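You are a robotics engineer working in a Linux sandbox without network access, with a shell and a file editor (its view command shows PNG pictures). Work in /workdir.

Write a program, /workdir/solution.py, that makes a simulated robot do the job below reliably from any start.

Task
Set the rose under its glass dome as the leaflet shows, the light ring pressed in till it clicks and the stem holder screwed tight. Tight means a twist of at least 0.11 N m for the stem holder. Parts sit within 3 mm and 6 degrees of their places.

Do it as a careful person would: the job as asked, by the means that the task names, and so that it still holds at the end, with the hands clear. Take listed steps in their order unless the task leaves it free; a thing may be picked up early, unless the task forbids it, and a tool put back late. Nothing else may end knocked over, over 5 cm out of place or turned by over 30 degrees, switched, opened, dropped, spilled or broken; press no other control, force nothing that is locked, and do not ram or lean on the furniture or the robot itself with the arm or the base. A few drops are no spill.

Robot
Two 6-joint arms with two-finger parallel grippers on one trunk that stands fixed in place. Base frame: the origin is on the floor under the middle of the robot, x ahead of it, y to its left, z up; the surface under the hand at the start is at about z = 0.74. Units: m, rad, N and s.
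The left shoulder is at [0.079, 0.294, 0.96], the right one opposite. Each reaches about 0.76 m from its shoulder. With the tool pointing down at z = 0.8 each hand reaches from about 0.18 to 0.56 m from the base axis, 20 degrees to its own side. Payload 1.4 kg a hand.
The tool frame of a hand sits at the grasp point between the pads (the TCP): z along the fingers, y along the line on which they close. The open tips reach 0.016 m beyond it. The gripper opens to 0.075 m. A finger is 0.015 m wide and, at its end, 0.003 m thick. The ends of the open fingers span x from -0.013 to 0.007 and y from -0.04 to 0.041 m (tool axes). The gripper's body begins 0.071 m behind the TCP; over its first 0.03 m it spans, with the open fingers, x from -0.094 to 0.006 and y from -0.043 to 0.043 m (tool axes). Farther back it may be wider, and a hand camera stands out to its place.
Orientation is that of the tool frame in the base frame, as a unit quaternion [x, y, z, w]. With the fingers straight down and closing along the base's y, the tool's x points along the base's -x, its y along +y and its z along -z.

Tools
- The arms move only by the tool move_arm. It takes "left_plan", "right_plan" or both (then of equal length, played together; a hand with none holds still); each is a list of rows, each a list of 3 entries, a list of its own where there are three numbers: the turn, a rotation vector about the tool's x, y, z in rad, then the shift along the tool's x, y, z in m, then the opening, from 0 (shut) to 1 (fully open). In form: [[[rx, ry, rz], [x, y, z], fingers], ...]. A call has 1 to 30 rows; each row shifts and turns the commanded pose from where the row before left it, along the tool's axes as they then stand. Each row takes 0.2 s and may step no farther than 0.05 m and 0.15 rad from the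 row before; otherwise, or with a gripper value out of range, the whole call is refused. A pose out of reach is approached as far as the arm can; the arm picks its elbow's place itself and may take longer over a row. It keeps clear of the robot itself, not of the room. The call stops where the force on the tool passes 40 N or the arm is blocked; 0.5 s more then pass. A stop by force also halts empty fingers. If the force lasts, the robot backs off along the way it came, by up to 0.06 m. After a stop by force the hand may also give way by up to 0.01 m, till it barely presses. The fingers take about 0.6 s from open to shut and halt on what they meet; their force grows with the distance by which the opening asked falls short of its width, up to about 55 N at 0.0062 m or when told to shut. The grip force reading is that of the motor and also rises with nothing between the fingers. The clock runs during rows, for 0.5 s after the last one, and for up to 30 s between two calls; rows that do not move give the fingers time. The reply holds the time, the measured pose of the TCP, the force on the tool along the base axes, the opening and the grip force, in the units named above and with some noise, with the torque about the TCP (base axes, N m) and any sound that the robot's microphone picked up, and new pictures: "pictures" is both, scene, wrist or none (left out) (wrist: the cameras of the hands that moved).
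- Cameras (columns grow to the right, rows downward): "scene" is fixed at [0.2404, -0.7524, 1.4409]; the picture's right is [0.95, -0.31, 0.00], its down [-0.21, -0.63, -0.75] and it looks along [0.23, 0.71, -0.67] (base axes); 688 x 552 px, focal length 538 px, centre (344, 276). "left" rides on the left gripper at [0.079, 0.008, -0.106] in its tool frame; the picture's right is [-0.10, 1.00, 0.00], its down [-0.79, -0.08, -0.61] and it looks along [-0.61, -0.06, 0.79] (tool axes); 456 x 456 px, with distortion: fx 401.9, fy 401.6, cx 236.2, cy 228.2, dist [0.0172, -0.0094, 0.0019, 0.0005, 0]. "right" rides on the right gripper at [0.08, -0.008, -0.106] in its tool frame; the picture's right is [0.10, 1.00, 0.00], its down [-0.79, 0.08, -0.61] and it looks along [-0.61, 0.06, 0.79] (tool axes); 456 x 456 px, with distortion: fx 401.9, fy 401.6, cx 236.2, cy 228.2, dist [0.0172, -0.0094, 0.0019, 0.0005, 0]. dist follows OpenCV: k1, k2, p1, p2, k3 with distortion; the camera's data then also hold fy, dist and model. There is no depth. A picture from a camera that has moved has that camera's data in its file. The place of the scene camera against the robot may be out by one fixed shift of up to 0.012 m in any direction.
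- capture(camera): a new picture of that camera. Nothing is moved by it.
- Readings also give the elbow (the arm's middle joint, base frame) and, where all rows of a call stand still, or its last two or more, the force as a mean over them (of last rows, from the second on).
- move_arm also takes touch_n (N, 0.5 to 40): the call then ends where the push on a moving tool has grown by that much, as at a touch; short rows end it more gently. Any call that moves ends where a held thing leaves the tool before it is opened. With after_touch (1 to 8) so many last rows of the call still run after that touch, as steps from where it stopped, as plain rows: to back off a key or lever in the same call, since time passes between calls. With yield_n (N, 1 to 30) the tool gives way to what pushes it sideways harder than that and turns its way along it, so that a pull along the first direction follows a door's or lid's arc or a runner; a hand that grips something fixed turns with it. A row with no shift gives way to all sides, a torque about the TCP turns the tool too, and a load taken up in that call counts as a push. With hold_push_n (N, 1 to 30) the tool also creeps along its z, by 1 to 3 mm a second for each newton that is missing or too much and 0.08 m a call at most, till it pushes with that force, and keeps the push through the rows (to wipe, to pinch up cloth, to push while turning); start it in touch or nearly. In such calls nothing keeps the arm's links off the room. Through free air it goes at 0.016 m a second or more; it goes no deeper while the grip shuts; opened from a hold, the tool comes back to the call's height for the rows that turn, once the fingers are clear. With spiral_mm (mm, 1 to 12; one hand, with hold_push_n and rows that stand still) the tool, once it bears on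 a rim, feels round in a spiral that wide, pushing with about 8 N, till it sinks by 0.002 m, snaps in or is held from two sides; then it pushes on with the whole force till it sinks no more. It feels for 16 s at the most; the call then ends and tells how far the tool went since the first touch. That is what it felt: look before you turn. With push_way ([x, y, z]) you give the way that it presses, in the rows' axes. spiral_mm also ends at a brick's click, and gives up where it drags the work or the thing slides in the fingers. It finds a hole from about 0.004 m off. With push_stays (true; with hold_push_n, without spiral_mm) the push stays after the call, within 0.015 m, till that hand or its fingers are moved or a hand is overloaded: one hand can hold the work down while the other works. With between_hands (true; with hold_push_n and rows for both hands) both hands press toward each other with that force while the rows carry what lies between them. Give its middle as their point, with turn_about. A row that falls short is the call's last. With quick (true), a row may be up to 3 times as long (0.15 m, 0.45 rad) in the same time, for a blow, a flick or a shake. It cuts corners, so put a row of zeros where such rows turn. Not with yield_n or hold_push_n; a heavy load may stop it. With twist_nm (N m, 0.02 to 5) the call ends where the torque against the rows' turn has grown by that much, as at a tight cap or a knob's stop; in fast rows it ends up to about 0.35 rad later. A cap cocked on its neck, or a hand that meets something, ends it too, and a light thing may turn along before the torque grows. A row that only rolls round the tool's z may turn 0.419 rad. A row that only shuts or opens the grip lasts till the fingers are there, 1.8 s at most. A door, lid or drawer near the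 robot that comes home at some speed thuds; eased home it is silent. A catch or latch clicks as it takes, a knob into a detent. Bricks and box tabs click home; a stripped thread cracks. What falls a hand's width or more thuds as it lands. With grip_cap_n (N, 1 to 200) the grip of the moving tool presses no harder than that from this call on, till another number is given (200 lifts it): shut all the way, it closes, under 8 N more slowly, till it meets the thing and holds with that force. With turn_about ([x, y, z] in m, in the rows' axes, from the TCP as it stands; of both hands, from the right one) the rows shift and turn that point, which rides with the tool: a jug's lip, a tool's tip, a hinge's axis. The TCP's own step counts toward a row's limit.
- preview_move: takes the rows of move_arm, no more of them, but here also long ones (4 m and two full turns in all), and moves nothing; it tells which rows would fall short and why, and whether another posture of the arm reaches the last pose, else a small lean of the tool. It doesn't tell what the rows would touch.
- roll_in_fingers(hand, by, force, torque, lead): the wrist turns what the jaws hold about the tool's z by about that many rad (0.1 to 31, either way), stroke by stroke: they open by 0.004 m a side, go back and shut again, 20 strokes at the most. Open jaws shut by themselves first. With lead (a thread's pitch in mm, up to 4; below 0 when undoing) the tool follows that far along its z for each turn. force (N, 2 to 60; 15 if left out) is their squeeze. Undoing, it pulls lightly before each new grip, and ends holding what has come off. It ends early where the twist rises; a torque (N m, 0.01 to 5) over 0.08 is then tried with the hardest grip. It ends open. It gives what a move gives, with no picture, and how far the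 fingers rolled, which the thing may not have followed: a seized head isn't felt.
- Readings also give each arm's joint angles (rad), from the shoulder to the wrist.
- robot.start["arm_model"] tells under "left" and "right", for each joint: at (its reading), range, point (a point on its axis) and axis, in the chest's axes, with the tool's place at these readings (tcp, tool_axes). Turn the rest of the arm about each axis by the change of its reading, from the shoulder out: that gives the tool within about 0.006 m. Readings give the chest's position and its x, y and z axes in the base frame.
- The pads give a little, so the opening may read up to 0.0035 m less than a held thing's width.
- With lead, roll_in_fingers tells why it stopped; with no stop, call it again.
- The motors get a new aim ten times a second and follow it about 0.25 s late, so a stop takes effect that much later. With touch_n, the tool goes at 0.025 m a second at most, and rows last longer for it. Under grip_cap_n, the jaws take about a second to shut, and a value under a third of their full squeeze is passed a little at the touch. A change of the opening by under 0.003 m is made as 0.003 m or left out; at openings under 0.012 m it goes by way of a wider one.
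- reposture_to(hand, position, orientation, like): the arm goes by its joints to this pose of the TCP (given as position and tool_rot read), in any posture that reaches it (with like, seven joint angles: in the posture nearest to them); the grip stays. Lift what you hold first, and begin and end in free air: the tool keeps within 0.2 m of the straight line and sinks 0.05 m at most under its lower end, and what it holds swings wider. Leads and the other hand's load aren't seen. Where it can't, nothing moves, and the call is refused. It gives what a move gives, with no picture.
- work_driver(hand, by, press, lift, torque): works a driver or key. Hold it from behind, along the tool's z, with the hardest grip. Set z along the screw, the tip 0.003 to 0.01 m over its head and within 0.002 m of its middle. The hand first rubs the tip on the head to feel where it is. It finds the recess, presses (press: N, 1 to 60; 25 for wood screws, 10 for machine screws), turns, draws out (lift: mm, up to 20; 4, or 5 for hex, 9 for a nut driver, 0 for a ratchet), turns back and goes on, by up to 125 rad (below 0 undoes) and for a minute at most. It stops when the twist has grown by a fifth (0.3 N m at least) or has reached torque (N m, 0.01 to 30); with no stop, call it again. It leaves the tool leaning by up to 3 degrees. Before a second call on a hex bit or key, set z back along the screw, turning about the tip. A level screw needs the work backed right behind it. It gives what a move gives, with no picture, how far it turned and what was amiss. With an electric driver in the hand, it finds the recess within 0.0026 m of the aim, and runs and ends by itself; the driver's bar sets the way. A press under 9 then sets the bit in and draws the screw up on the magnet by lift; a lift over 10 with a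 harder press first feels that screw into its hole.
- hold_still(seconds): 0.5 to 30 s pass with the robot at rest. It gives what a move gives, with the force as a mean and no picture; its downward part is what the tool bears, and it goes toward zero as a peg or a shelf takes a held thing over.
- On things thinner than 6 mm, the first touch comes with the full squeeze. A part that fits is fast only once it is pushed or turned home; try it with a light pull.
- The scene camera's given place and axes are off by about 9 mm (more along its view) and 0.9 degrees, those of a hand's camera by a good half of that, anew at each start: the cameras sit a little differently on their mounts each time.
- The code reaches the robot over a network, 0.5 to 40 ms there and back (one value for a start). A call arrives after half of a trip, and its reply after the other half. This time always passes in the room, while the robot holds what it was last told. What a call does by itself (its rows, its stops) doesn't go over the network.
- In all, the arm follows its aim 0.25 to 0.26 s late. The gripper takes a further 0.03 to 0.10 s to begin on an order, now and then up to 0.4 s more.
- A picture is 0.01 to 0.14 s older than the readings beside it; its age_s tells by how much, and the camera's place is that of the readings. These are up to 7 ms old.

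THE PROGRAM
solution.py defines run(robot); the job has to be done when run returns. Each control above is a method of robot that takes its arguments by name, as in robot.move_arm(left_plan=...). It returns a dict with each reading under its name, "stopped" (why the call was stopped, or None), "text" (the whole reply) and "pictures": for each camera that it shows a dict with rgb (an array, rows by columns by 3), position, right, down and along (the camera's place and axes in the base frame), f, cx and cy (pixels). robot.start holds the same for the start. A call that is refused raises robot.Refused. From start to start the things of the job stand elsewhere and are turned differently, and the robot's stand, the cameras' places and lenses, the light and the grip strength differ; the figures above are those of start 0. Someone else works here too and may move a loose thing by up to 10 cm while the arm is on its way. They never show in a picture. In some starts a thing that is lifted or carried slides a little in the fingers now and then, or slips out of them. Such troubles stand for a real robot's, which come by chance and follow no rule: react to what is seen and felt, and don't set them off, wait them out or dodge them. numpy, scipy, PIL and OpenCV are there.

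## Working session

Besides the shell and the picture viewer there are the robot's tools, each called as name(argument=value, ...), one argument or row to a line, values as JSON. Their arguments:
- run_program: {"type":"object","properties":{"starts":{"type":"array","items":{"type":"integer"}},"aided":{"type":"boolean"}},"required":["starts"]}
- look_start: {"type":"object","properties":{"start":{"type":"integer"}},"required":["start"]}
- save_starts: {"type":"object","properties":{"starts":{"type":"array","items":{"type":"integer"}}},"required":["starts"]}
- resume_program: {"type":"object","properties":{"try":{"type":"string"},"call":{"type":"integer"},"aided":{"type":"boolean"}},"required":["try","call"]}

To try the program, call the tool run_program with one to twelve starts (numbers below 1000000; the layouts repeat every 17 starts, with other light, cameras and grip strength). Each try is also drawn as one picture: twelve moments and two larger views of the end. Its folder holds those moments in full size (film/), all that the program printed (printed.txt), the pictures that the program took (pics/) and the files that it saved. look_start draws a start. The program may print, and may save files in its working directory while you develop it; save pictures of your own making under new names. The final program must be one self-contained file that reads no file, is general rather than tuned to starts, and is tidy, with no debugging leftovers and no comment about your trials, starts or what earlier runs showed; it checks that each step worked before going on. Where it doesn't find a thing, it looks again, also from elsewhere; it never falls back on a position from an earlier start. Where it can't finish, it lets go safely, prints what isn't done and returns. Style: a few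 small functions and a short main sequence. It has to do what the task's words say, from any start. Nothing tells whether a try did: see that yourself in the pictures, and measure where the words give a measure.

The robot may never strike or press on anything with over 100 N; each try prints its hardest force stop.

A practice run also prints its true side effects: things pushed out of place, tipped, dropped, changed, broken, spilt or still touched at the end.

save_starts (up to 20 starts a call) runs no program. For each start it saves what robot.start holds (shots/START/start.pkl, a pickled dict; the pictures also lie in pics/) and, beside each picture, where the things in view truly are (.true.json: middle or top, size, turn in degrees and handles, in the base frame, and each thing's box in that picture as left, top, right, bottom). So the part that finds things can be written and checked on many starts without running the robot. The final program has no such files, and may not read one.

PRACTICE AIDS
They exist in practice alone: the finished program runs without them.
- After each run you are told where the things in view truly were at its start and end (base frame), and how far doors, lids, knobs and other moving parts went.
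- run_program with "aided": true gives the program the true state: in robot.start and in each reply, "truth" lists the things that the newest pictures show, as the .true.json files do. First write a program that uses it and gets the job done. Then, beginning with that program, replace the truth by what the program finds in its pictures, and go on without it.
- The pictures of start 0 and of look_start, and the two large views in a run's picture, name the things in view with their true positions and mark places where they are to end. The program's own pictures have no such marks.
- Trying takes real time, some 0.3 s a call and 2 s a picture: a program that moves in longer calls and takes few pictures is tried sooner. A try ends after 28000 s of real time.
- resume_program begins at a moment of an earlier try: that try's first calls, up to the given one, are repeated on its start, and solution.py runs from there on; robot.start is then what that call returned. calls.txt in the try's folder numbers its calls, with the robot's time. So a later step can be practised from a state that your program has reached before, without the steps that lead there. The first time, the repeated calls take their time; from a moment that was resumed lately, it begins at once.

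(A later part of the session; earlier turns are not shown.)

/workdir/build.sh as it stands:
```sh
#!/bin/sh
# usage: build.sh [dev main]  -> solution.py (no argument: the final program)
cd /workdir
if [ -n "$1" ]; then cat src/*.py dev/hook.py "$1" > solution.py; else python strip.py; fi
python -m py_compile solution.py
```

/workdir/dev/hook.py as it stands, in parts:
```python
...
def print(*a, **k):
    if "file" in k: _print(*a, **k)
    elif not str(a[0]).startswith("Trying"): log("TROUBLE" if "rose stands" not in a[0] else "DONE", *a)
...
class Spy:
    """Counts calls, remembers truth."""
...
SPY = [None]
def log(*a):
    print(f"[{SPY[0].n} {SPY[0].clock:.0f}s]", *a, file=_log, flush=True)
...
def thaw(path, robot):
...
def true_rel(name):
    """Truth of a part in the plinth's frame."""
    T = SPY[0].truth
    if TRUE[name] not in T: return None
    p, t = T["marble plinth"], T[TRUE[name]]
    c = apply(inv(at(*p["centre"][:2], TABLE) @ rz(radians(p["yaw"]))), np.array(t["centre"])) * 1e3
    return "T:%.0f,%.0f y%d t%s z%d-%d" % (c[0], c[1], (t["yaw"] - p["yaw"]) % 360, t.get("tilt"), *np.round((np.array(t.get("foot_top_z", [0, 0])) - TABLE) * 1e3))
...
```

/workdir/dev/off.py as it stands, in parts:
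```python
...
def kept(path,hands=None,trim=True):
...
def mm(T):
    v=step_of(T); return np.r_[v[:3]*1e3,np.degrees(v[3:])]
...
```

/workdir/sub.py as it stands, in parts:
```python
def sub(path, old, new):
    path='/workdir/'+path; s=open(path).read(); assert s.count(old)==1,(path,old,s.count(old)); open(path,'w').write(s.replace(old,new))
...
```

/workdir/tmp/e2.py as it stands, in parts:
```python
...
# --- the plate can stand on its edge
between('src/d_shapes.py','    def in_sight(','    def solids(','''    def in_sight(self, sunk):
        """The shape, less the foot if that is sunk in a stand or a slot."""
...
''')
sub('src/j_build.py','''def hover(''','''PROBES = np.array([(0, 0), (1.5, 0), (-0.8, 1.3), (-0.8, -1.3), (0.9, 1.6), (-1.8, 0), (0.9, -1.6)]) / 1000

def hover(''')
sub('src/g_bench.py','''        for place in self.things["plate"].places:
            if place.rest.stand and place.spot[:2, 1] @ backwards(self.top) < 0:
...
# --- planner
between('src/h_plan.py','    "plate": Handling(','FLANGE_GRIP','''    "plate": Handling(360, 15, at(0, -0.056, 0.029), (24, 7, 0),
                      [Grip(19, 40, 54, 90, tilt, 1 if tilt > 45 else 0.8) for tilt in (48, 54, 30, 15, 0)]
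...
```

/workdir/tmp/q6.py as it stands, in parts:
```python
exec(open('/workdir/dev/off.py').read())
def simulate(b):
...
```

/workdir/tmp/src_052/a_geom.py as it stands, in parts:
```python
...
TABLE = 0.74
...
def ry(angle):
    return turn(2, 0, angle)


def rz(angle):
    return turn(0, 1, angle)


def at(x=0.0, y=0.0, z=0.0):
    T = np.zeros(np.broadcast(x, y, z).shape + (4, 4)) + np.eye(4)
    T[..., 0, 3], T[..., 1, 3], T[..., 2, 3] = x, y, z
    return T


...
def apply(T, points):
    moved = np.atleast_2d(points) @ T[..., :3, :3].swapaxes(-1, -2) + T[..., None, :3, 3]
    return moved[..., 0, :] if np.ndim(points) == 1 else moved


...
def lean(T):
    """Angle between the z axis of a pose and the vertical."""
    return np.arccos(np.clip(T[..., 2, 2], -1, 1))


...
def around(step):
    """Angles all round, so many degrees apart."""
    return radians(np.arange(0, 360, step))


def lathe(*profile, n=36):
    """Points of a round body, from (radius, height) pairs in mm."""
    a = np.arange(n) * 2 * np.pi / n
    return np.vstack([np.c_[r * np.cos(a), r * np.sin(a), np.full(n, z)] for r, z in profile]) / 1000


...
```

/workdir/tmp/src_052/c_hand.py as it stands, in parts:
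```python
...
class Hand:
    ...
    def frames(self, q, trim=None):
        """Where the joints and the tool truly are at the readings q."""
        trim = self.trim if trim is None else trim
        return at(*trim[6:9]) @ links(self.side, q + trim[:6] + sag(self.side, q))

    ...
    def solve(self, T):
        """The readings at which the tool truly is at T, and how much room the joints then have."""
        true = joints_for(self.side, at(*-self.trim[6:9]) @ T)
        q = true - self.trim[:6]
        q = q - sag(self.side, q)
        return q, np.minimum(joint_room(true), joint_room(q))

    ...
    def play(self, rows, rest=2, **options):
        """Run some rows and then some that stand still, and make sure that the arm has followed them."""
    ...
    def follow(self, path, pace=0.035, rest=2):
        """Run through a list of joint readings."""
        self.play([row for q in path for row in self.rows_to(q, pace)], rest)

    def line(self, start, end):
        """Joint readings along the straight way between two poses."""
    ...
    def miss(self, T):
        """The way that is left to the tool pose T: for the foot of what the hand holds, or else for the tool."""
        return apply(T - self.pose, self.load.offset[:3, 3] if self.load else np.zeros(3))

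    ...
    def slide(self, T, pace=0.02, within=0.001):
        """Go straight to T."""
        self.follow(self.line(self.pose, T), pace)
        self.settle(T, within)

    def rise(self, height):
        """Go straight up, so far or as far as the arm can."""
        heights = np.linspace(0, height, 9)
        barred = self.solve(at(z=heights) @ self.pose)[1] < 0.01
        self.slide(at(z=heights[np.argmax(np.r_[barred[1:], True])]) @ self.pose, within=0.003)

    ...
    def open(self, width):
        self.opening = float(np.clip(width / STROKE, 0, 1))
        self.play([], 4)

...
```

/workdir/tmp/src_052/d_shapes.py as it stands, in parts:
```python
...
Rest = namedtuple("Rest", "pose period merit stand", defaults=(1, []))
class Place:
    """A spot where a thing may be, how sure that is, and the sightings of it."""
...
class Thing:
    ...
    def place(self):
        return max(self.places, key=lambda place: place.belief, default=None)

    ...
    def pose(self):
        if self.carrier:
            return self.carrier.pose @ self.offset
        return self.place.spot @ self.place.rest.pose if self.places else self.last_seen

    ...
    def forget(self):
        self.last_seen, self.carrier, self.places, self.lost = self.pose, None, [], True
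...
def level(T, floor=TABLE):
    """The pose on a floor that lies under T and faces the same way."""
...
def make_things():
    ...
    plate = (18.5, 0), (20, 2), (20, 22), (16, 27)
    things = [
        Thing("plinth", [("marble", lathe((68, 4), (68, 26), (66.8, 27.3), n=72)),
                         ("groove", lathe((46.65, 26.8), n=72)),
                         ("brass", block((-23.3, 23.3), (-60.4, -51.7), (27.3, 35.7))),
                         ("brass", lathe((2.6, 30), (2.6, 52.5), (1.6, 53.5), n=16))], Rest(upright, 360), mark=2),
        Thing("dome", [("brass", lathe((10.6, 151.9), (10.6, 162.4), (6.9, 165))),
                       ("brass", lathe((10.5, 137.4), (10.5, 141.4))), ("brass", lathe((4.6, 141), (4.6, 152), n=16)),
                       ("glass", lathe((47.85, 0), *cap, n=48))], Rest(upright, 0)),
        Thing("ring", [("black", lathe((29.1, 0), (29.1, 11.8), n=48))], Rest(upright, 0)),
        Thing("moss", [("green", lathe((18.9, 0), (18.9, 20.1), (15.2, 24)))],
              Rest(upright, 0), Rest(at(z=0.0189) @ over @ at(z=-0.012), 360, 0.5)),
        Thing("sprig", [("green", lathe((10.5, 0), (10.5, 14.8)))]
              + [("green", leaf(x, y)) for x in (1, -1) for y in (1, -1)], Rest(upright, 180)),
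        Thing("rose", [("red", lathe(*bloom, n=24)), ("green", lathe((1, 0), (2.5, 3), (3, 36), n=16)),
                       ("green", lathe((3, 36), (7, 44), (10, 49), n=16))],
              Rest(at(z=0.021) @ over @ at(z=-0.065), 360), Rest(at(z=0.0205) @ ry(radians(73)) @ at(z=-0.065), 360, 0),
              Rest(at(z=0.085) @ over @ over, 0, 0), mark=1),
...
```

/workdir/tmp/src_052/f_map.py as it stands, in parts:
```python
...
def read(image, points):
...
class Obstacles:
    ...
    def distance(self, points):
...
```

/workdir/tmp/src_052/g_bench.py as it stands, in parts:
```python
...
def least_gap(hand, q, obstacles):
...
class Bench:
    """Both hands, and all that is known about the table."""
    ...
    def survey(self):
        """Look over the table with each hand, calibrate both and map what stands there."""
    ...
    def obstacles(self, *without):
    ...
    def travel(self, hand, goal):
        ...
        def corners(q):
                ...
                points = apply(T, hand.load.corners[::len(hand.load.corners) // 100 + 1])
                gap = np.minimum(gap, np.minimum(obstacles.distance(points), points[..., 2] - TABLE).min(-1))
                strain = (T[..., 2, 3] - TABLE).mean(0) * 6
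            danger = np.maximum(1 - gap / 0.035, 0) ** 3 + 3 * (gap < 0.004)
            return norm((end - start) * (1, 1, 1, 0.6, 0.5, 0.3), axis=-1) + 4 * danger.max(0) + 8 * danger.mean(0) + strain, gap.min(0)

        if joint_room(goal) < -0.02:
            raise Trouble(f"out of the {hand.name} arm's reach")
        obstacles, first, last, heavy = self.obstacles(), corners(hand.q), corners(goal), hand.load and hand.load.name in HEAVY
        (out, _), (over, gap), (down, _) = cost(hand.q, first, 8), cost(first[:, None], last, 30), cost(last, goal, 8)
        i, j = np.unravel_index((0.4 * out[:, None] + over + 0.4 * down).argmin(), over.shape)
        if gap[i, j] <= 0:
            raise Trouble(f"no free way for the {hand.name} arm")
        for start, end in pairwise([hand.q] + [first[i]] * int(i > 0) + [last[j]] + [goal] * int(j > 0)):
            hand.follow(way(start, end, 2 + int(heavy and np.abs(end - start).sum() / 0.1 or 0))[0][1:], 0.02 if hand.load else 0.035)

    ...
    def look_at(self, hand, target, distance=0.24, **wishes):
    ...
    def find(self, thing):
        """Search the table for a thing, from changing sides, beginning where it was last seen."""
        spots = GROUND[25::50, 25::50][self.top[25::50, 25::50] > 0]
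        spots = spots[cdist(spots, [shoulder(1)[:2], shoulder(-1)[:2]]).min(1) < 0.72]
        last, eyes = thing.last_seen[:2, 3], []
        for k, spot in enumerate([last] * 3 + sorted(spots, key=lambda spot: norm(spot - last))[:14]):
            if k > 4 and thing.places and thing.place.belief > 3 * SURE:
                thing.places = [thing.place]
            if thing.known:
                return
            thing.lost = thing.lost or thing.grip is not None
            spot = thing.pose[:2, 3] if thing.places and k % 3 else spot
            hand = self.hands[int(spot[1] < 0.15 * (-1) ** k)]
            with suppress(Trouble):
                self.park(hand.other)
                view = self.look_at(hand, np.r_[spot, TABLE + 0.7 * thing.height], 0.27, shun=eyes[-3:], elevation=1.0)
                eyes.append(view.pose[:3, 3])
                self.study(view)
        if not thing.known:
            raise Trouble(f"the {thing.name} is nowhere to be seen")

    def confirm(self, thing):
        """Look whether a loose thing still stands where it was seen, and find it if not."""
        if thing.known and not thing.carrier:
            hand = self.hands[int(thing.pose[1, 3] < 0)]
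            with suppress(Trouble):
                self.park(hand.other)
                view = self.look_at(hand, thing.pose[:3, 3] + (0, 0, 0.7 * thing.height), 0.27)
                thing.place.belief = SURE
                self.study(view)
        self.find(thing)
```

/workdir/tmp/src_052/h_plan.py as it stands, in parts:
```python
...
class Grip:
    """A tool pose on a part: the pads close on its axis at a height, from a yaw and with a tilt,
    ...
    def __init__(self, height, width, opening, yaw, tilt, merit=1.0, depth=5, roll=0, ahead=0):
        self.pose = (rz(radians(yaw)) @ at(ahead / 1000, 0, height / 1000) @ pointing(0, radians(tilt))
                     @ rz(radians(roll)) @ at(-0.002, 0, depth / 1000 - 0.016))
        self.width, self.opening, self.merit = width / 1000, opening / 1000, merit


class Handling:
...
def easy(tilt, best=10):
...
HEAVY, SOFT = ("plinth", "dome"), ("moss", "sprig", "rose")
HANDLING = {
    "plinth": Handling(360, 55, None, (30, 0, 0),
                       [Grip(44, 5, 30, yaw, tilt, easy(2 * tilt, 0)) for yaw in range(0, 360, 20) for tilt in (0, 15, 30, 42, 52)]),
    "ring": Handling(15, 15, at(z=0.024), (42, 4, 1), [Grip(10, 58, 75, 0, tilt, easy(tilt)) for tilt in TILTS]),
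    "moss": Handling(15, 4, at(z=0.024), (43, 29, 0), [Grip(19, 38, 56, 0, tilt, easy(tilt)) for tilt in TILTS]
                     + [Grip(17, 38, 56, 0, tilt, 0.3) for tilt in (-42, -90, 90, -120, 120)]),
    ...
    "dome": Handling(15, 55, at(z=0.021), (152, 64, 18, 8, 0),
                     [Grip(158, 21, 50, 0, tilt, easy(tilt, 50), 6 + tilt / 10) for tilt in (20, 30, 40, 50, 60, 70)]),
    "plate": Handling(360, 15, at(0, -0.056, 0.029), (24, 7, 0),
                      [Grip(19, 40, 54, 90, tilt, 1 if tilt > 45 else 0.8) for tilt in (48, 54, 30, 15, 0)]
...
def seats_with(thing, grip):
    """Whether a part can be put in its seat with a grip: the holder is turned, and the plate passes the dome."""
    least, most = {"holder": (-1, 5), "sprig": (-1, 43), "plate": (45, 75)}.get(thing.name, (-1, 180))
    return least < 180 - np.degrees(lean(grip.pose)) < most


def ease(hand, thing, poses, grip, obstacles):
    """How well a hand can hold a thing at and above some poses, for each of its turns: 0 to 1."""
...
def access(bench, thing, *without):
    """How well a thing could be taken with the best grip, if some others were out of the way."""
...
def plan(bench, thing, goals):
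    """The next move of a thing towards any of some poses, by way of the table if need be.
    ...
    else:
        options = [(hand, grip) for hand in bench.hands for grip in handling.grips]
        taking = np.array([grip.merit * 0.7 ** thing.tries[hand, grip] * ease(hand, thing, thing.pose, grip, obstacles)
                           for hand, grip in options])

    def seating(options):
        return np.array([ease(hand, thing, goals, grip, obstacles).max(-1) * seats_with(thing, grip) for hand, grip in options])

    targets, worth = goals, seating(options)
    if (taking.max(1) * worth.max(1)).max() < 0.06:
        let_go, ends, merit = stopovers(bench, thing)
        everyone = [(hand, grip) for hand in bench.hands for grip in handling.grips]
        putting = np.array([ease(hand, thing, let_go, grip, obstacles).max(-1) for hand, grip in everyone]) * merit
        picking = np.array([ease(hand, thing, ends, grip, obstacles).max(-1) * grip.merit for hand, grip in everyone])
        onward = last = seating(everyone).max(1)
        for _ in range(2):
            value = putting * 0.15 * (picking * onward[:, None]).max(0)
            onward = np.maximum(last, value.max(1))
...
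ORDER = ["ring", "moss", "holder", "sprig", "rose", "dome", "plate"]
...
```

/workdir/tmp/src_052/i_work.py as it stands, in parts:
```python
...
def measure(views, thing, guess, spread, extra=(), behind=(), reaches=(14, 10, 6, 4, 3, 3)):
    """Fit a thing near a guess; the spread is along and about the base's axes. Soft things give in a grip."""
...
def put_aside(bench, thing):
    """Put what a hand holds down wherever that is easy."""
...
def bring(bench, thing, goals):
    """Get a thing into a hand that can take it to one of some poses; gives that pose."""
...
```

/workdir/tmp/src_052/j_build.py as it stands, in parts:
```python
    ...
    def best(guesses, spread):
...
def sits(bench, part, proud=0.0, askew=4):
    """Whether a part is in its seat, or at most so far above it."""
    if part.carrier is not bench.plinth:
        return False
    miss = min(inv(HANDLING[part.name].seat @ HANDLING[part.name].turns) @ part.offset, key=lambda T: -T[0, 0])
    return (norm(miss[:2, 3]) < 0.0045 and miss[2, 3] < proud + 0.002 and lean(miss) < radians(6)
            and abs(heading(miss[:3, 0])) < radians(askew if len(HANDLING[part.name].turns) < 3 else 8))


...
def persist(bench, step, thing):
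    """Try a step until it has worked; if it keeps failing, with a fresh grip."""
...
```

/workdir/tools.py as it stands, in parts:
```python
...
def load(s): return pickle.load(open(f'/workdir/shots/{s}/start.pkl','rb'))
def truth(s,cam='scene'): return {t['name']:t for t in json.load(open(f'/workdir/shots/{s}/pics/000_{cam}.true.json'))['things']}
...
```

```bash
cd /workdir && cat sub.py && python - <<'E'
from sub import sub
sub('src/d_shapes.py','''("glass", lathe((47.85, 0), *cap, n=48))], Rest(upright, 0)),''','''("glass", lathe((47.85, 0), *cap, n=48))],
              Rest(upright, 0), Rest(at(z=0.04785) @ over @ at(z=-0.152), 360, 0)),''')
sub('src/h_plan.py','''[Grip(158, 21, 50, 0, tilt, easy(tilt, 50), 6 + tilt / 10) for tilt in (20, 30, 40, 50, 60, 70)]),''',
'''[Grip(158, 21, 50, 0, tilt, easy(tilt, 50), 6 + tilt / 10) for tilt in (20, 30, 40, 50, 60, 70)]
                     + [Grip(158, 21, 50, 0, tilt, 0.03, 9) for tilt in (-60, -45, -32, 80, 90)]),''')
sub('src/h_plan.py','''    targets, worth = goals, seating(options)
''','''    targets, worth = goals, seating(options) * (thing.name != "dome" or lean(thing.pose) < 0.5)  # stand it up first
''')
sub('src/g_bench.py','''        obstacles, first, last, heavy = self.obstacles(), corners(hand.q), corners(goal), hand.load and hand.load.name in HEAVY
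''','''        obstacles, first, last = self.obstacles(), corners(hand.q), corners(goal)
        heavy = bool(hand.load) and hand.load.name in HEAVY and lean(hand.load.pose) < 0.5
''')
sub('src/g_bench.py','''spot = thing.pose[:2, 3] if thing.places and k % 3 else spot''','''spot = thing.place.spot[:2, 3] if thing.places and k % 3 else spot''')
sub('src/g_bench.py','''view = self.look_at(hand, thing.pose[:3, 3] + (0, 0, 0.7 * thing.height), 0.27)''','''view = self.look_at(hand, thing.place.spot[:3, 3] + (0, 0, 0.7 * thing.height), 0.27)''')
sub('src/j_build.py','''    return (norm(miss[:2, 3]) < 0.0045 and''','''    if part.name == "rose":  # its foot is hidden in the holder, in which it has some play
        return norm(apply(miss, (0, 0, 0.064))[:2]) < 0.009 and miss[2, 3] < 0.003
    return (norm(miss[:2, 3]) < 0.0045 and''')
E
timeout 500 python tmp/u7.py 052_start82:rose:886:930:dome 2>&1 | cut -c1-220
```

```text
def sub(path, old, new):
    path='/workdir/'+path; s=open(path).read(); assert s.count(old)==1,(path,old,s.count(old)); open(path,'w').write(s.replace(old,new))
def between(path, a, b, new):
    path='/workdir/'+path; s=open(path).read(); i=s.index(a); j=s.index(b,i) if b else len(s); open(path,'w').write(s[:i]+new+s[j:])
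052_start82 dome
   891 [0.425, -0.201, 0.788] 152.0 90 False [] 0.1s
   897 [0.425, -0.201, 0.788] 152.0 90 False [] 0.2s
   902 [0.425, -0.201, 0.788] 152.0 90 False [] 0.2s
   908 [0.425, -0.201, 0.788] 152.0 90 False [(1, 387, -263, 740, -118, 36)] 0.2s
   913 [0.425, -0.201, 0.788] 152.0 90 True [(1, 390, -264, 740, -118, 62)] 0.1s
   917 [0.425, -0.201, 0.788] 152.0 90 True [(1, 385, -264, 740, -118, 77)] 0.1s
   922 [0.425, -0.201, 0.788] 152.0 90 True [(1, 385, -264, 740, -118, 54)] 0.2s
   927 [0.425, -0.201, 0.788] 152.0 90 True [(1, 393, -267, 740, -117, 67)] 0.2s
    no way to move the dome
```

```bash
cd /workdir && cat > tmp/u8.py <<'E'
exec(open('/workdir/dev/off.py').read())
b=thaw('/workdir/runs/052_start82/rose.bench',None); th=b.things['dome']; th.forget()
def show(x,y,yaw):
    th.places=[Place(at(x,y,TABLE)@rz(radians(yaw)),th.rests[1],100)]
    ob=b.obstacles(th); H=HANDLING['dome']
    s=' '.join(f"{h.name[0]}{t}:{ease(h,th,th.pose,g,ob).max():.2f}" for h in b.hands for g,t in zip(H.grips,(20,30,40,50,60,70,-60,-45,-32,80,90)) if ease(h,th,th.pose,g,ob).max()>0)
    try:
        h,g,src,land,fin=plan(b,th,level(b.plinth.pose)[None]@H.seat); r=(h.name,H.grips.index(g),mm(land)[:2],fin)
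    except Trouble as e: r=e
    print(x,y,yaw,'acc %.3f'%access(b,th),s,r)
show(.39,-.265,-118)
for yaw in range(0,360,30): show(.5+.07*np.cos(radians(yaw)),-.16+.07*np.sin(radians(yaw)),yaw)
E
timeout 550 python tmp/u8.py 2>&1 | cut -c1-220
```

```text
0.39 -0.265 -118 acc 0.000  no way to move the dome
0.5700000000000001 -0.16 0 acc 0.000  no way to move the dome
0.5606217782649107 -0.125 30 acc 0.000  no way to move the dome
0.535 -0.0993782217350893 60 acc 0.000  no way to move the dome
0.5 -0.09 90 acc 0.003 l-60:0.09 l-45:0.08 r80:0.09 r90:0.09 ('right', 9, array([ 594., -156.]), np.False_)
0.465 -0.09937822173508928 120 acc 0.191 l-60:0.11 l-45:0.87 r50:0.09 r60:0.15 r70:0.23 r-60:0.09 r-45:0.09 r80:0.20 r90:0.17 ('right', 5, array([ 594., -156.]), np.False_)
0.4393782217350893 -0.125 150 acc 0.244 l-60:0.09 l-45:0.93 l-32:0.37 r40:0.06 r50:0.24 r60:0.27 r70:0.18 r-60:0.82 r-45:0.78 r-32:0.30 r80:0.09 ('right', 4, array([ 594., -156.]), np.False_)
0.43 -0.16 180 acc 0.028 l-45:0.09 l-32:0.68 r-60:0.93 r-45:0.91 r-32:0.77 ('right', 6, array([ 513., -129.]), np.False_)
0.4393782217350893 -0.195 210 acc 0.029 r-60:0.96 r-45:0.66 r-32:0.66 ('right', 6, array([ 513., -129.]), np.False_)
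0.46499999999999997 -0.2206217782649107 240 acc 0.007 r-60:0.23 ('right', 6, array([ 513., -129.]), np.False_)
0.5 -0.23 270 acc 0.089 r60:0.07 r70:0.11 r-60:0.33 r-45:0.23 r80:0.37 r90:0.28 ('right', 5, array([ 594., -156.]), np.False_)
0.535 -0.2206217782649107 300 acc 0.003 r80:0.09 r90:0.09 ('right', 9, array([ 594., -156.]), np.False_)
0.5606217782649107 -0.19500000000000003 330 acc 0.000  no way to move the dome
```

```bash
cd /workdir && python - <<'E'
from sub import sub
sub('src/h_plan.py','''[Grip(158, 21, 50, 0, tilt, 0.03, 9) for tilt in (-60, -45, -32, 80, 90)]),''','''[Grip(158, 21, 50, 0, tilt, 0.3, 9) for tilt in (-60, -45, -32, 80, 90, 100, 110)]),''')
sub('src/h_plan.py','''        self.width, self.opening, self.merit = width / 1000, opening / 1000, merit''','''        self.width, self.opening, self.tilt, self.merit = width / 1000, opening / 1000, tilt, merit''')
sub('src/h_plan.py','''    least, most = {"holder": (-1, 5), "sprig": (-1, 43), "plate": (45, 75)}.get(thing.name, (-1, 180))
    return least < 180 - np.degrees(lean(grip.pose)) < most''','''    least, most = {"holder": (0, 0), "sprig": (-15, 42), "dome": (20, 70), "plate": (48, 70)}.get(thing.name, (-180, 180))
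    return least <= grip.tilt <= most''')
E
sed -i 's/(20,30,40,50,60,70,-60,-45,-32,80,90)/(20,30,40,50,60,70,-60,-45,-32,80,90,100,110)/; s/print(x,y,yaw/print(round(x,2),round(y,2),yaw/' tmp/u8.py; timeout 550 python tmp/u8.py 2>&1 | cut -c1-200
cat > dev/tipdome.py <<'E'


def run(robot):
    robot = SPY[0] = Spy(robot); robot.Refused = robot.r.Refused
    s = int(os.getcwd().split("start")[-1]); rng = np.random.default_rng(s)
    bench = SPY[0].bench = Bench(robot); dome = bench.things["dome"]
    try:
        persist(bench, lambda bench, plinth: bench.survey(), bench.plinth)
        bench.confirm(dome)
        persist(bench, lambda b, d: bring(b, d, d.pose[None]), dome)
        hand = dome.carrier; ob = bench.obstacles(dome); best = []
        for yaw in rng.permutation(around(30)):
            T = at(*dome.pose[:2, 3], TABLE) @ rz(yaw) @ at(0.048, 0, 0.003) @ ry(0.75) @ at(-0.048) @ rz(-yaw) @ pose(dome.pose[:3, :3], (0, 0, 0))
            lie = at(*dome.pose[:2, 3], TABLE) @ rz(yaw) @ at(0.2) @ dome.rests[1].pose
            q, room = hand.solve(T @ inv(dome.offset))
            if room > 0.1 and ob.distance(apply(lie, dome.corners) * (1, 1, 0) + (0, 0, TABLE + 0.005)).min() > 0.005 and least_gap(hand, q, ob) > 0.02 and read(bench.top, lie[:3, 3]): best.append((yaw, T))
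        yaw, T = best[0]; log("TIP", np.degrees(yaw))
        hand.follow(hand.line(hand.pose, at(z=0.01) @ T @ inv(dome.offset))); hand.slide(T @ inv(dome.offset), within=0.003)
        hand.open(0.075); hand.play([], 10); dome.forget(); hand.load = None; hand.rise(0.06)
        def up(b, d):
            b.confirm(d); log("lies", lean(d.pose), true_rel("dome"), SPY[0].truth["glass dome"]["centre"], mm(d.place.spot) if d.places else "")
            bring(b, d, level(b.plinth.pose)[None] @ HANDLING["dome"].seat); put_aside(b, d)
        persist(bench, up, dome)
    except Exception: log("Error", traceback.format_exc()[-400:].replace("\n", "|"))
    robot.capture(camera="scene"); log("END", true_rel("dome"))
_find = Bench.find
def find(self, thing):
    try: _find(self, thing)
    except Trouble as e: raise RuntimeError("futile search")
Bench.find = find
_rh = review_hold
def review_hold(hand):
    _rh(hand); log("held", np.degrees(lean(hand.load.pose)).round(), true_rel(hand.load.name) if hand.load.name in ORDER else "")
E
./build.sh dev/tipdome.py
```

```text
0.39 -0.27 -118 acc 0.000  no way to move the dome
0.57 -0.16 0 acc 0.028 r110:0.09 ('right', 12, array([540., 276.]), np.False_)
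0.56 -0.12 30 acc 0.000  no way to move the dome
0.54 -0.1 60 acc 0.028 r110:0.09 ('right', 12, array([540., 276.]), np.False_)
0.5 -0.09 90 acc 0.064 l-60:0.09 l-45:0.08 r80:0.09 r90:0.09 r100:0.09 r110:0.21 ('right', 12, array([540., 276.]), np.False_)
0.46 -0.1 120 acc 0.260 l-60:0.11 l-45:0.87 r50:0.09 r60:0.15 r70:0.23 r-60:0.09 r-45:0.09 r80:0.20 r90:0.17 r100:0.10 r110:0.09 ('right', 5, array([ 594., -156.]), np.False_)
0.44 -0.12 150 acc 0.279 l-60:0.09 l-45:0.93 l-32:0.37 r40:0.06 r50:0.24 r60:0.27 r70:0.18 r-60:0.82 r-45:0.78 r-32:0.30 r80:0.09 ('right', 4, array([ 594., -156.]), np.False_)
0.43 -0.16 180 acc 0.278 l-45:0.09 l-32:0.68 r-60:0.93 r-45:0.91 r-32:0.77 ('right', 6, array([ 513., -129.]), np.False_)
0.44 -0.2 210 acc 0.287 r-60:0.96 r-45:0.66 r-32:0.66 ('right', 6, array([ 513., -129.]), np.False_)
0.46 -0.22 240 acc 0.070 r-60:0.23 ('right', 6, array([ 513., -129.]), np.False_)
0.5 -0.23 270 acc 0.111 r60:0.07 r70:0.11 r-60:0.33 r-45:0.23 r80:0.37 r90:0.28 r100:0.12 r110:0.09 ('right', 9, array([ 594., -156.]), np.False_)
0.54 -0.22 300 acc 0.055 r80:0.09 r90:0.09 r100:0.09 r110:0.18 ('right', 12, array([540., 276.]), np.False_)
0.56 -0.2 330 acc 0.028 r100:0.09 r110:0.09 ('right', 11, array([432., 303.]), np.False_)
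```

run_program(
  starts=[68,70,72,74,79,82],
  aided=true,
)

```text
start 68: the program ran to its end; ended at 473 s after 250 calls; force stops 0; side effects: none; picture: runs/053_start68/film.png
truly, at the start (base frame, m): marble plinth middle [0.549, 0.172, 0.767], turned -1.0 degrees; moss cushion middle [0.33, 0.075, 0.752], turned -122.0 degrees; leaf sprig middle [0.703, 0.024, 0.747], turned 29.0 degrees; rose head middle [0.373, -0.41, 0.761], turned 39.0 degrees; glass dome middle [0.55, -0.227, 0.822], turned -82.0 degrees; name plate middle [0.489, -0.361, 0.765], turned -55.0 degrees; light ring middle [0.354, -0.076, 0.746], turned 141.0 degrees; stem holder middle [0.429, 0.016, 0.751], turned 149.0 degrees; rose block middle [0.4, -0.195, 0.755], turned -90.0 degrees; plate block middle [0.489, -0.361, 0.75], turned -55.0 degrees
truly, at the end (base frame, m): marble plinth middle [0.549, 0.172, 0.767], turned -1.0 degrees; moss cushion middle [0.324, 0.075, 0.752], turned -121.0 degrees; leaf sprig middle [0.703, 0.024, 0.747], turned 29.0 degrees; rose head middle [0.373, -0.41, 0.761], turned 39.0 degrees; glass dome middle [0.49, -0.099, 0.822], turned 71.0 degrees; name plate middle [0.489, -0.361, 0.765], turned -55.0 degrees; light ring middle [0.354, -0.076, 0.746], turned 141.0 degrees; rose block middle [0.4, -0.195, 0.755], turned -90.0 degrees; plate block middle [0.489, -0.361, 0.75], turned -55.0 degrees; copper boiler middle [0.39, -0.545, 0.786], turned -90.0 degrees; leaflet middle [0.786, -0.27, 0.873], turned -97.0 degrees; stove sleeve middle [0.37, -0.665, 0.762], turned -90.0 degrees; onion head middle [0.505, -0.5, 0.77], turned -90.0 degrees

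start 70: the program ran to its end; ended at 444 s after 244 calls; force stops 0; side effects: none; picture: runs/053_start70/film.png
truly, at the start (base frame, m): marble plinth middle [0.475, -0.01, 0.767], turned -169.0 degrees; moss cushion middle [0.576, 0.12, 0.752], turned 46.0 degrees; leaf sprig middle [0.321, -0.043, 0.747], turned 179.0 degrees; rose head middle [0.257, -0.131, 0.761], turned -137.0 degrees; glass dome middle [0.493, -0.265, 0.822], turned -68.0 degrees; name plate middle [0.282, -0.292, 0.765], turned -80.0 degrees; light ring middle [0.348, 0.132, 0.746], turned 41.0 degrees; stem holder middle [0.588, 0.192, 0.751], turned -32.0 degrees; rose block middle [0.35, -0.195, 0.755], turned -90.0 degrees; plate block middle [0.282, -0.292, 0.75], turned -80.0 degrees; copper boiler middle [0.34, -0.545, 0.786], turned -90.0 degrees; leaflet middle [0.678, -0.19, 0.873], turned -93.0 degrees; onion head middle [0.455, -0.5, 0.77], turned -90.0 degrees
truly, at the end (base frame, m): marble plinth middle [0.475, -0.01, 0.767], turned -169.0 degrees; moss cushion middle [0.576, 0.12, 0.752], turned 46.0 degrees; leaf sprig middle [0.321, -0.043, 0.747], turned 179.0 degrees; rose head middle [0.257, -0.131, 0.761], turned -137.0 degrees; glass dome middle [0.467, -0.175, 0.822], turned 14.0 degrees; name plate middle [0.239, -0.282, 0.765], turned -91.0 degrees; light ring middle [0.348, 0.132, 0.746], turned 41.0 degrees; stem holder middle [0.673, 0.152, 0.751], turned 83.0 degrees; rose block middle [0.35, -0.195, 0.755], turned -90.0 degrees; leaflet middle [0.678, -0.19, 0.873], turned -93.0 degrees; plate block middle [0.238, -0.282, 0.75], turned -91.0 degrees; copper boiler middle [0.34, -0.545, 0.786], turned -90.0 degrees; onion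 head middle [0.455, -0.5, 0.77], turned -90.0 degrees; stove sleeve middle [0.32, -0.665, 0.762], turned -90.0 degrees; petal column middle [0.45, -0.6, 0.768], turned -90.0 degrees

start 72: the program ran to its end; ended at 553 s after 319 calls; force stops 0; side effects: none; picture: runs/053_start72/film.png
truly, at the start (base frame, m): marble plinth middle [0.497, 0.023, 0.767], turned -89.0 degrees; moss cushion middle [0.267, 0.04, 0.752], turned -88.0 degrees; leaf sprig middle [0.369, 0.083, 0.747], turned -55.0 degrees; rose head middle [0.341, 0.198, 0.761], turned 80.0 degrees; glass dome middle [0.53, -0.14, 0.822], turned 85.0 degrees; name plate middle [0.351, -0.202, 0.765], turned -67.0 degrees; light ring middle [0.635, 0.196, 0.746], turned -49.0 degrees; stem holder middle [0.456, 0.182, 0.751], turned -148.0 degrees; rose block middle [0.35, -0.095, 0.755], turned -90.0 degrees; plate block middle [0.351, -0.202, 0.75], turned -67.0 degrees
truly, at the end (base frame, m): marble plinth middle [0.497, 0.023, 0.767], turned -89.0 degrees; moss cushion middle [0.267, 0.04, 0.752], turned -88.0 degrees; rose head middle [0.341, 0.198, 0.761], turned 80.0 degrees; glass dome middle [0.517, -0.157, 0.822], turned 139.0 degrees; name plate middle [0.351, -0.202, 0.765], turned -67.0 degrees; stem holder middle [0.456, 0.182, 0.751], turned -148.0 degrees; leaflet middle [0.733, -0.117, 0.873], turned -89.0 degrees; rose block middle [0.35, -0.095, 0.755], turned -90.0 degrees; plate block middle [0.351, -0.202, 0.75], turned -67.0 degrees; onion head middle [0.455, -0.4, 0.77], turned -90.0 degrees; petal column middle [0.45, -0.5, 0.768], turned -90.0 degrees

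start 74: the program ran to its end; ended at 560 s after 342 calls; force stops 0; side effects: none; picture: runs/053_start74/film.png
truly, at the start (base frame, m): marble plinth middle [0.39, 0.2, 0.767], turned -16.0 degrees; moss cushion middle [0.53, 0.358, 0.752], turned -129.0 degrees; leaf sprig middle [0.555, 0.268, 0.747], turned -159.0 degrees; rose head middle [0.603, 0.064, 0.761], turned 39.0 degrees; glass dome middle [0.585, -0.171, 0.822], turned 98.0 degrees; name plate middle [0.37, -0.165, 0.765], turned -69.0 degrees; light ring middle [0.604, 0.172, 0.746], turned 49.0 degrees; stem holder middle [0.414, 0.377, 0.751], turned -8.0 degrees; rose block middle [0.4, -0.045, 0.755], turned -90.0 degrees; plate block middle [0.37, -0.165, 0.75], turned -69.0 degrees; copper boiler middle [0.39, -0.395, 0.786], turned -90.0 degrees
truly, at the end (base frame, m): marble plinth middle [0.39, 0.2, 0.767], turned -16.0 degrees; moss cushion middle [0.53, 0.358, 0.752], turned -129.0 degrees; leaf sprig middle [0.555, 0.268, 0.747], turned -159.0 degrees; rose head middle [0.607, 0.067, 0.761], turned 38.0 degrees; glass dome middle [0.498, 0.073, 0.822], turned 93.0 degrees; name plate middle [0.37, -0.165, 0.765], turned -69.0 degrees; light ring middle [0.595, 0.175, 0.746], turned 47.0 degrees; stem holder middle [0.414, 0.377, 0.751], turned -8.0 degrees; rose block middle [0.4, -0.045, 0.755], turned -90.0 degrees; copper boiler middle [0.39, -0.395, 0.786], turned -90.0 degrees; stove sleeve middle [0.37, -0.515, 0.762], turned -90.0 degrees; plate block middle [0.37, -0.165, 0.75], turned -69.0 degrees; leaflet middle [0.813, -0.082, 0.873], turned -84.0 degrees; petal column middle [0.5, -0.45, 0.768], turned -90.0 degrees; onion head middle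 [0.505, -0.35, 0.77], turned -90.0 degrees; rose water bottle middle [0.365, -0.715, 0.782], turned -90.0 degrees

start 79: the program ran to its end; ended at 335 s after 189 calls; force stops 0; side effects: none; picture: runs/053_start79/film.png
truly, at the start (base frame, m): marble plinth middle [0.518, 0.183, 0.767], turned 69.0 degrees; moss cushion middle [0.315, 0.273, 0.752], turned 23.0 degrees; leaf sprig middle [0.666, 0.275, 0.747], turned -157.0 degrees; rose head middle [0.259, 0.194, 0.761], turned -110.0 degrees; glass dome middle [0.481, -0.126, 0.822], turned -133.0 degrees; name plate middle [0.296, -0.086, 0.765], turned -67.0 degrees; light ring middle [0.382, 0.134, 0.746], turned -86.0 degrees; stem holder middle [0.393, 0.32, 0.751], turned 104.0 degrees; plate block middle [0.296, -0.086, 0.75], turned -67.0 degrees; rose block middle [0.35, 0.005, 0.755], turned -90.0 degrees; copper boiler middle [0.34, -0.345, 0.786], turned -90.0 degrees
truly, at the end (base frame, m): marble plinth middle [0.518, 0.183, 0.767], turned 69.0 degrees; moss cushion middle [0.315, 0.273, 0.752], turned 23.0 degrees; leaf sprig middle [0.666, 0.275, 0.747], turned -157.0 degrees; rose head middle [0.259, 0.194, 0.761], turned -110.0 degrees; glass dome middle [0.559, -0.227, 0.788], turned -144.0 degrees; name plate middle [0.296, -0.086, 0.765], turned -67.0 degrees; light ring middle [0.382, 0.134, 0.746], turned -86.0 degrees; stem holder middle [0.393, 0.32, 0.751], turned 104.0 degrees; onion head middle [0.455, -0.3, 0.77], turned -90.0 degrees; copper boiler middle [0.34, -0.345, 0.786], turned -90.0 degrees; plate block middle [0.296, -0.086, 0.75], turned -67.0 degrees; petal column middle [0.45, -0.4, 0.768], turned -90.0 degrees; rose block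 middle [0.35, 0.005, 0.755], turned -90.0 degrees; leaflet middle [0.727, -0.031, 0.873], turned -89.0 degrees; stove sleeve middle [0.32, -0.465, 0.762], turned -90.0 degrees

start 82: the program ran to its end; ended at 464 s after 278 calls; force stops 0; side effects: none; picture: runs/053_start82/film.png
truly, at the start (base frame, m): marble plinth middle [0.513, 0.151, 0.767], turned 44.0 degrees; moss cushion middle [0.519, 0.311, 0.752], turned 100.0 degrees; leaf sprig middle [0.478, 0.405, 0.747], turned 40.0 degrees; rose head middle [0.311, 0.214, 0.761], turned -156.0 degrees; glass dome middle [0.508, -0.123, 0.822], turned -175.0 degrees; name plate middle [0.399, -0.099, 0.765], turned -115.0 degrees; light ring middle [0.318, 0.377, 0.746], turned -68.0 degrees; stem holder middle [0.613, 0.442, 0.751], turned 18.0 degrees; rose block middle [0.35, 0.005, 0.755], turned -90.0 degrees; plate block middle [0.399, -0.099, 0.75], turned -115.0 degrees; copper boiler middle [0.34, -0.345, 0.786], turned -90.0 degrees
truly, at the end (base frame, m): marble plinth middle [0.513, 0.151, 0.767], turned 44.0 degrees; moss cushion middle [0.519, 0.311, 0.752], turned 100.0 degrees; leaf sprig middle [0.478, 0.405, 0.747], turned 40.0 degrees; rose head middle [0.311, 0.214, 0.761], turned -156.0 degrees; glass dome middle [0.535, 0.011, 0.822], turned -85.0 degrees; name plate middle [0.399, -0.099, 0.765], turned -115.0 degrees; light ring middle [0.318, 0.377, 0.746], turned -68.0 degrees; stem holder middle [0.613, 0.442, 0.751], turned 18.0 degrees; leaflet middle [0.749, 0.078, 0.873], turned -83.0 degrees; plate block middle [0.399, -0.099, 0.75], turned -115.0 degrees; rose block middle [0.35, 0.005, 0.755], turned -90.0 degrees; copper boiler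 middle [0.34, -0.345, 0.786], turned -90.0 degrees; stove sleeve middle [0.32, -0.465, 0.762], turned -90.0 degrees; onion head middle [0.455, -0.3, 0.77], turned -90.0 degrees; petal column middle [0.45, -0.4, 0.768], turned -90.0 degrees; rose water bottle middle [0.315, -0.665, 0.782], turned -90.0 degrees
```

```bash
cd /workdir && for s in 68 70 72 74 79 82; do echo == $s; ./r 053_start$s 100 999 120 | grep -av " v[0-9]* \| grip" | sed -n '/TIP/,$p'; done
```

```text
== 68
107  TIP 119.99999999999999
157  lies 1.5707963267948966 T:-58-281 y197 t90 z-13-109 0.486 -0.108 0.788 466.8 -44.8 740 0 0 106.2
157  plan dome left 6 60.0 0.41 0.14 False
181  plan dome left 6 60.0 0.41 0.14 False
186  held 4.0 T:-146-67 y75 t29 z-1-200
202  plan dome left 3 50.0 0.55 0.17 True
227  plan dome left 3 50.0 0.55 0.17 True
231  held 1.0 T:-61-268 y72 t2 z17-186
250  END T:-54-272 y72 t0 z0-165
== 70
105  TIP 239.99999999999997
136  lies 1.5707963267948966 T:124352 y144 t90 z-20-116 0.42 -0.379 0.788 382.8 -441.9 740 -0 -0 -115.2
136  plan dome right 11 100.0 0.46 0.2 False
158  plan dome right 11 100.0 0.46 0.2 False
163  held 3.0 T:-50-190 y227 t25 z-2-203
177  plan dome left 3 50.0 0.47 -0.01 True
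186  AGAIN the dome is not where it was seen
192  lies 0.0 T:-94-191 y227 t0 z0-165 0.531 0.195 0.822 530.2 195.6 740 0 0 0
192  plan dome left 4 60.0 0.47 -0.01 True
219  plan dome left 4 60.0 0.47 -0.01 True
224  held 3.0 T:53155 y184 t4 z5-179
244  END T:39160 y183 t0 z0-165
== 72
110  TIP 270.0
161  lies 1.5707963267948966 T:29528 y93 t90 z-7-103 0.53 -0.271 0.788 526 -341.3 740 0 0 -86.9
161  plan dome right 4 60.0 0.51 -0.16 False
185  plan dome right 4 60.0 0.51 -0.16 False
186  AGAIN stopped in row 10 right hand: the held thing left the tool
193  lies 1.5707963267948966 T:285-28 y94 t90 z-11-107 0.474 -0.262 0.788 470.8 -332.7 740 0 0 -85.8
193  plan dome right 10 90.0 0.62 -0.43 False
218  plan dome right 10 90.0 0.62 -0.43 False
223  held 17.0 T:479137 y198 t26 z12-207
248  plan dome right 5 70.0 0.49 0.02 True
267  AGAIN stopped in row 5 right hand: the held thing left the tool
273  lies 0.0 T:461130 y196 t0 z0-165 0.635 -0.436 0.822 621.9 -439.4 740 0 0 0
273  plan dome right 3 50.0 0.49 0.02 True
299  plan dome right 3 50.0 0.49 0.02 True
302  held 3.0 T:1836 y226 t4 z9-182
319  END T:18017 y228 t0 z0-165
== 74
106  TIP 90.0
152  lies 1.5707963267948966 T:192-177 y184 t90 z-7-103 0.526 -0.023 0.788 534.5 50.4 740 0 0 78.6
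152  plan dome left 2 40.0 0.49 0.09 False
182  plan dome left 2 40.0 0.49 0.09 False
186  held 3.0 T:160-98 y359 t31 z13-213
206  plan dome left 3 50.0 0.38 0.21 True
211  AGAIN the dome is not where it was seen
224  lies 1.5707963267948966 T:103-99 y83 t90 z0-97 0.462 0.076 0.788 390.9 114.5 740 0 0 156.7
224  plan dome left 6 60.0 0.49 0.11 False
250  plan dome left 6 60.0 0.49 0.11 False
255  held 7.0 T:129-81 y113 t16 z-1-186
286  plan dome left 4 60.0 0.38 0.21 True
314  plan dome left 4 60.0 0.38 0.21 True
317  held 7.0 T:121-88 y111 t3 z12-184
342  END T:139-92 y109 t0 z0-165
== 79
109  TIP 300.0
120  lies 1.5707963267948966 T:-368-185 y147 t90 z-1-97 0.559 -0.227 0.788 602.2 -285.1 740 0 0 -53.4
120  AGAIN no way to move the dome
126  lies 1.5707963267948966 T:-368-185 y147 t90 z-1-97 0.559 -0.227 0.788 603.5 -286.7 740 0 0 -53.5
126  AGAIN no way to move the dome
132  lies 1.5707963267948966 T:-368-185 y147 t90 z-1-97 0.559 -0.227 0.788 602.6 -287.6 740 0 0 -53.6
132  AGAIN no way to move the dome
138  lies 1.5707963267948966 T:-368-185 y147 t90 z-1-97 0.559 -0.227 0.788 603.5 -288.7 740 0 0 -53.7
138  AGAIN no way to move the dome
144  lies 1.5707963267948966 T:-368-185 y147 t90 z-1-97 0.559 -0.227 0.788 603.3 -287.8 740 0 0 -53.7
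144  AGAIN no way to move the dome
150  lies 1.5707963267948966 T:-368-185 y147 t90 z-1-97 0.559 -0.227 0.788 603.1 -287.6 740 0 0 -53.6
150  AGAIN no way to move the dome
156  lies 1.5707963267948966 T:-368-185 y147 t90 z-1-97 0.559 -0.227 0.788 603.3 -288.2 740 0 0 -53.5
156  AGAIN no way to move the dome
162  lies 1.5707963267948966 T:-368-185 y147 t90 z-1-97 0.559 -0.227 0.788 603.4 -287.5 740 0 0 -53.7
162  AGAIN no way to move the dome
168  lies 1.5707963267948966 T:-368-185 y147 t90 z-1-97 0.559 -0.227 0.788 603.4 -287.3 740 0 0 -53.6
168  AGAIN no way to move the dome
174  lies 1.5707963267948966 T:-368-185 y147 t90 z-1-97 0.559 -0.227 0.788 603.6 -287.9 740 0 0 -53.6
174  AGAIN no way to move the dome
180  lies 1.5707963267948966 T:-368-185 y147 t90 z-1-97 0.559 -0.227 0.788 603.6 -288.4 740 0 0 -53.7
180  AGAIN no way to move the dome
186  lies 1.5707963267948966 T:-368-185 y147 t90 z-1-97 0.559 -0.227 0.788 603.1 -287.7 740 0 0 -53.6
186  AGAIN no way to move the dome
188  Error Traceback most recent call last:| File "solution.py" line 2079 in run| persistbench up dome| ~~~~~~~^^^^^^^^^
189  END T:-368-185 y147 t90 z-1-97
== 82
106  TIP 300.0
129  lies 1.5707963267948966 T:-225-319 y168 t90 z-17-113 0.573 -0.235 0.788 606.4 -293.5 740 0 0 -57.9
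129  plan dome right 12 110.0 0.41 0.3 False
155  plan dome right 12 110.0 0.41 0.3 False
160  held 2.0 T:31193 y275 t4 z3-178
181  plan dome left 3 50.0 0.51 0.15 True
190  AGAIN the dome is not where it was seen
196  lies 0.0 T:37191 y275 t0 z0-165 0.407 0.314 0.822 401 319.4 740 0 0 -0
196  plan dome left 2 40.0 0.51 0.16 True
220  plan dome left 2 40.0 0.51 0.16 True
221  AGAIN stopped in row 6 left hand: the held thing left the tool
227  lies 0.0 T:28186 y275 t0 z0-165 0.404 0.304 0.822 399.8 308.3 740 0 0 0
227  plan dome left 4 60.0 0.51 0.15 True
252  plan dome left 4 60.0 0.51 0.15 True
255  held 1.0 T:-83-110 y231 t4 z6-181
278  END T:-81-116 y231 t0 z0-165
```

```bash
cd /workdir && cat > tmp/u9.py <<'E'
exec(open('/workdir/dev/off.py').read())
import re
th=make_things()['dome']
cases=[('053_start68',186),('053_start70',163),('053_start72',223),('053_start74',186),('053_start74',255),('053_start82',160),('053_start68',231),('053_start70',224),('053_start74',317),('053_start82',255),('053_start72',302)]
for run,n in cases:
    v=kept(f'/workdir/runs/{run}/v{n:04d}.pkl'); drawn,_=pickle.load(open(f'/workdir/runs/{run}/f{n:04d}_dome.pkl','rb'))
    hp=v.hand.frames(v.q)[6]; off=inv(hp)@drawn; out=[]
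    for a in (0,-40,-30,-20,-10,10,20,30,40):
        f=measure([v],th,hp@ry(radians(a))@off,(2,2,2,2,2,1.5),reaches=(30,20,14,10,6,4,3,3))
        out.append(f"{a}:{np.degrees(lean(f.pose)):.0f}/{f.count}/{f.share:.2f}")
    print(run[4:],n,v.truth['glass dome']['tilt'],' '.join(out))
E
python tmp/u9.py
```

```text
start68 186 29 0:12/32/0.21 -40:40/26/0.25 -30:36/25/0.23 -20:34/26/0.23 -10:35/28/0.20 10:18/33/0.19 20:27/108/0.59 30:27/109/0.60 40:29/162/0.85
start70 163 25 0:6/16/0.18 -40:33/43/0.31 -30:27/58/0.44 -20:24/51/0.40 -10:20/61/0.49 10:18/11/0.11 20:28/11/0.12 30:36/20/0.30 40:41/15/0.42
start72 223 26 0:21/78/0.57 -40:42/40/0.25 -30:35/67/0.43 -20:31/71/0.47 -10:28/74/0.49 10:20/83/0.61 20:17/52/0.39 30:12/48/0.38 40:29/25/0.29
start74 186 31 0:27/116/0.58 -40:45/74/0.31 -30:33/144/0.69 -20:31/168/0.82 -10:31/166/0.81 10:5/55/0.30 20:10/38/0.21 30:28/32/0.22 40:36/42/0.31
start74 255 16 0:16/173/0.96 -40:39/28/0.29 -30:31/31/0.27 -20:12/40/0.25 -10:12/40/0.26 10:16/173/0.96 20:16/173/0.96 30:50/35/0.15 40:52/41/0.17
start82 160 4 0:2/54/0.64 -40:36/16/0.12 -30:26/28/0.25 -20:15/47/0.51 -10:10/56/0.64 10:20/33/0.36 20:27/36/0.44 30:33/44/0.56 40:43/41/0.50
start68 231 2 0:1/114/0.72 -40:50/40/0.19 -30:7/73/0.43 -20:5/88/0.53 -10:4/91/0.56 10:3/113/0.71 20:25/91/0.69 30:27/88/0.70 40:30/74/0.60
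start70 224 4 0:3/88/0.59 -40:30/52/0.29 -30:28/46/0.26 -20:9/63/0.41 -10:6/76/0.49 10:14/89/0.67 20:16/81/0.62 30:23/52/0.44 40:39/23/0.23
start74 317 3 0:8/98/0.66 -40:35/55/0.29 -30:7/67/0.40 -20:4/81/0.49 -10:2/85/0.52 10:10/87/0.59 20:11/84/0.58 30:33/39/0.36 40:53/25/0.31
start82 255 4 0:1/92/0.58 -40:34/46/0.26 -30:21/46/0.26 -20:12/52/0.31 -10:3/83/0.53 10:10/72/0.47 20:11/88/0.61 30:13/82/0.57 40:37/24/0.24
start72 302 4 0:3/115/0.73 -40:48/55/0.26 -30:19/61/0.33 -20:1/98/0.62 -10:3/115/0.73 10:5/100/0.64 20:27/87/0.66 30:29/80/0.62 40:31/55/0.45
```

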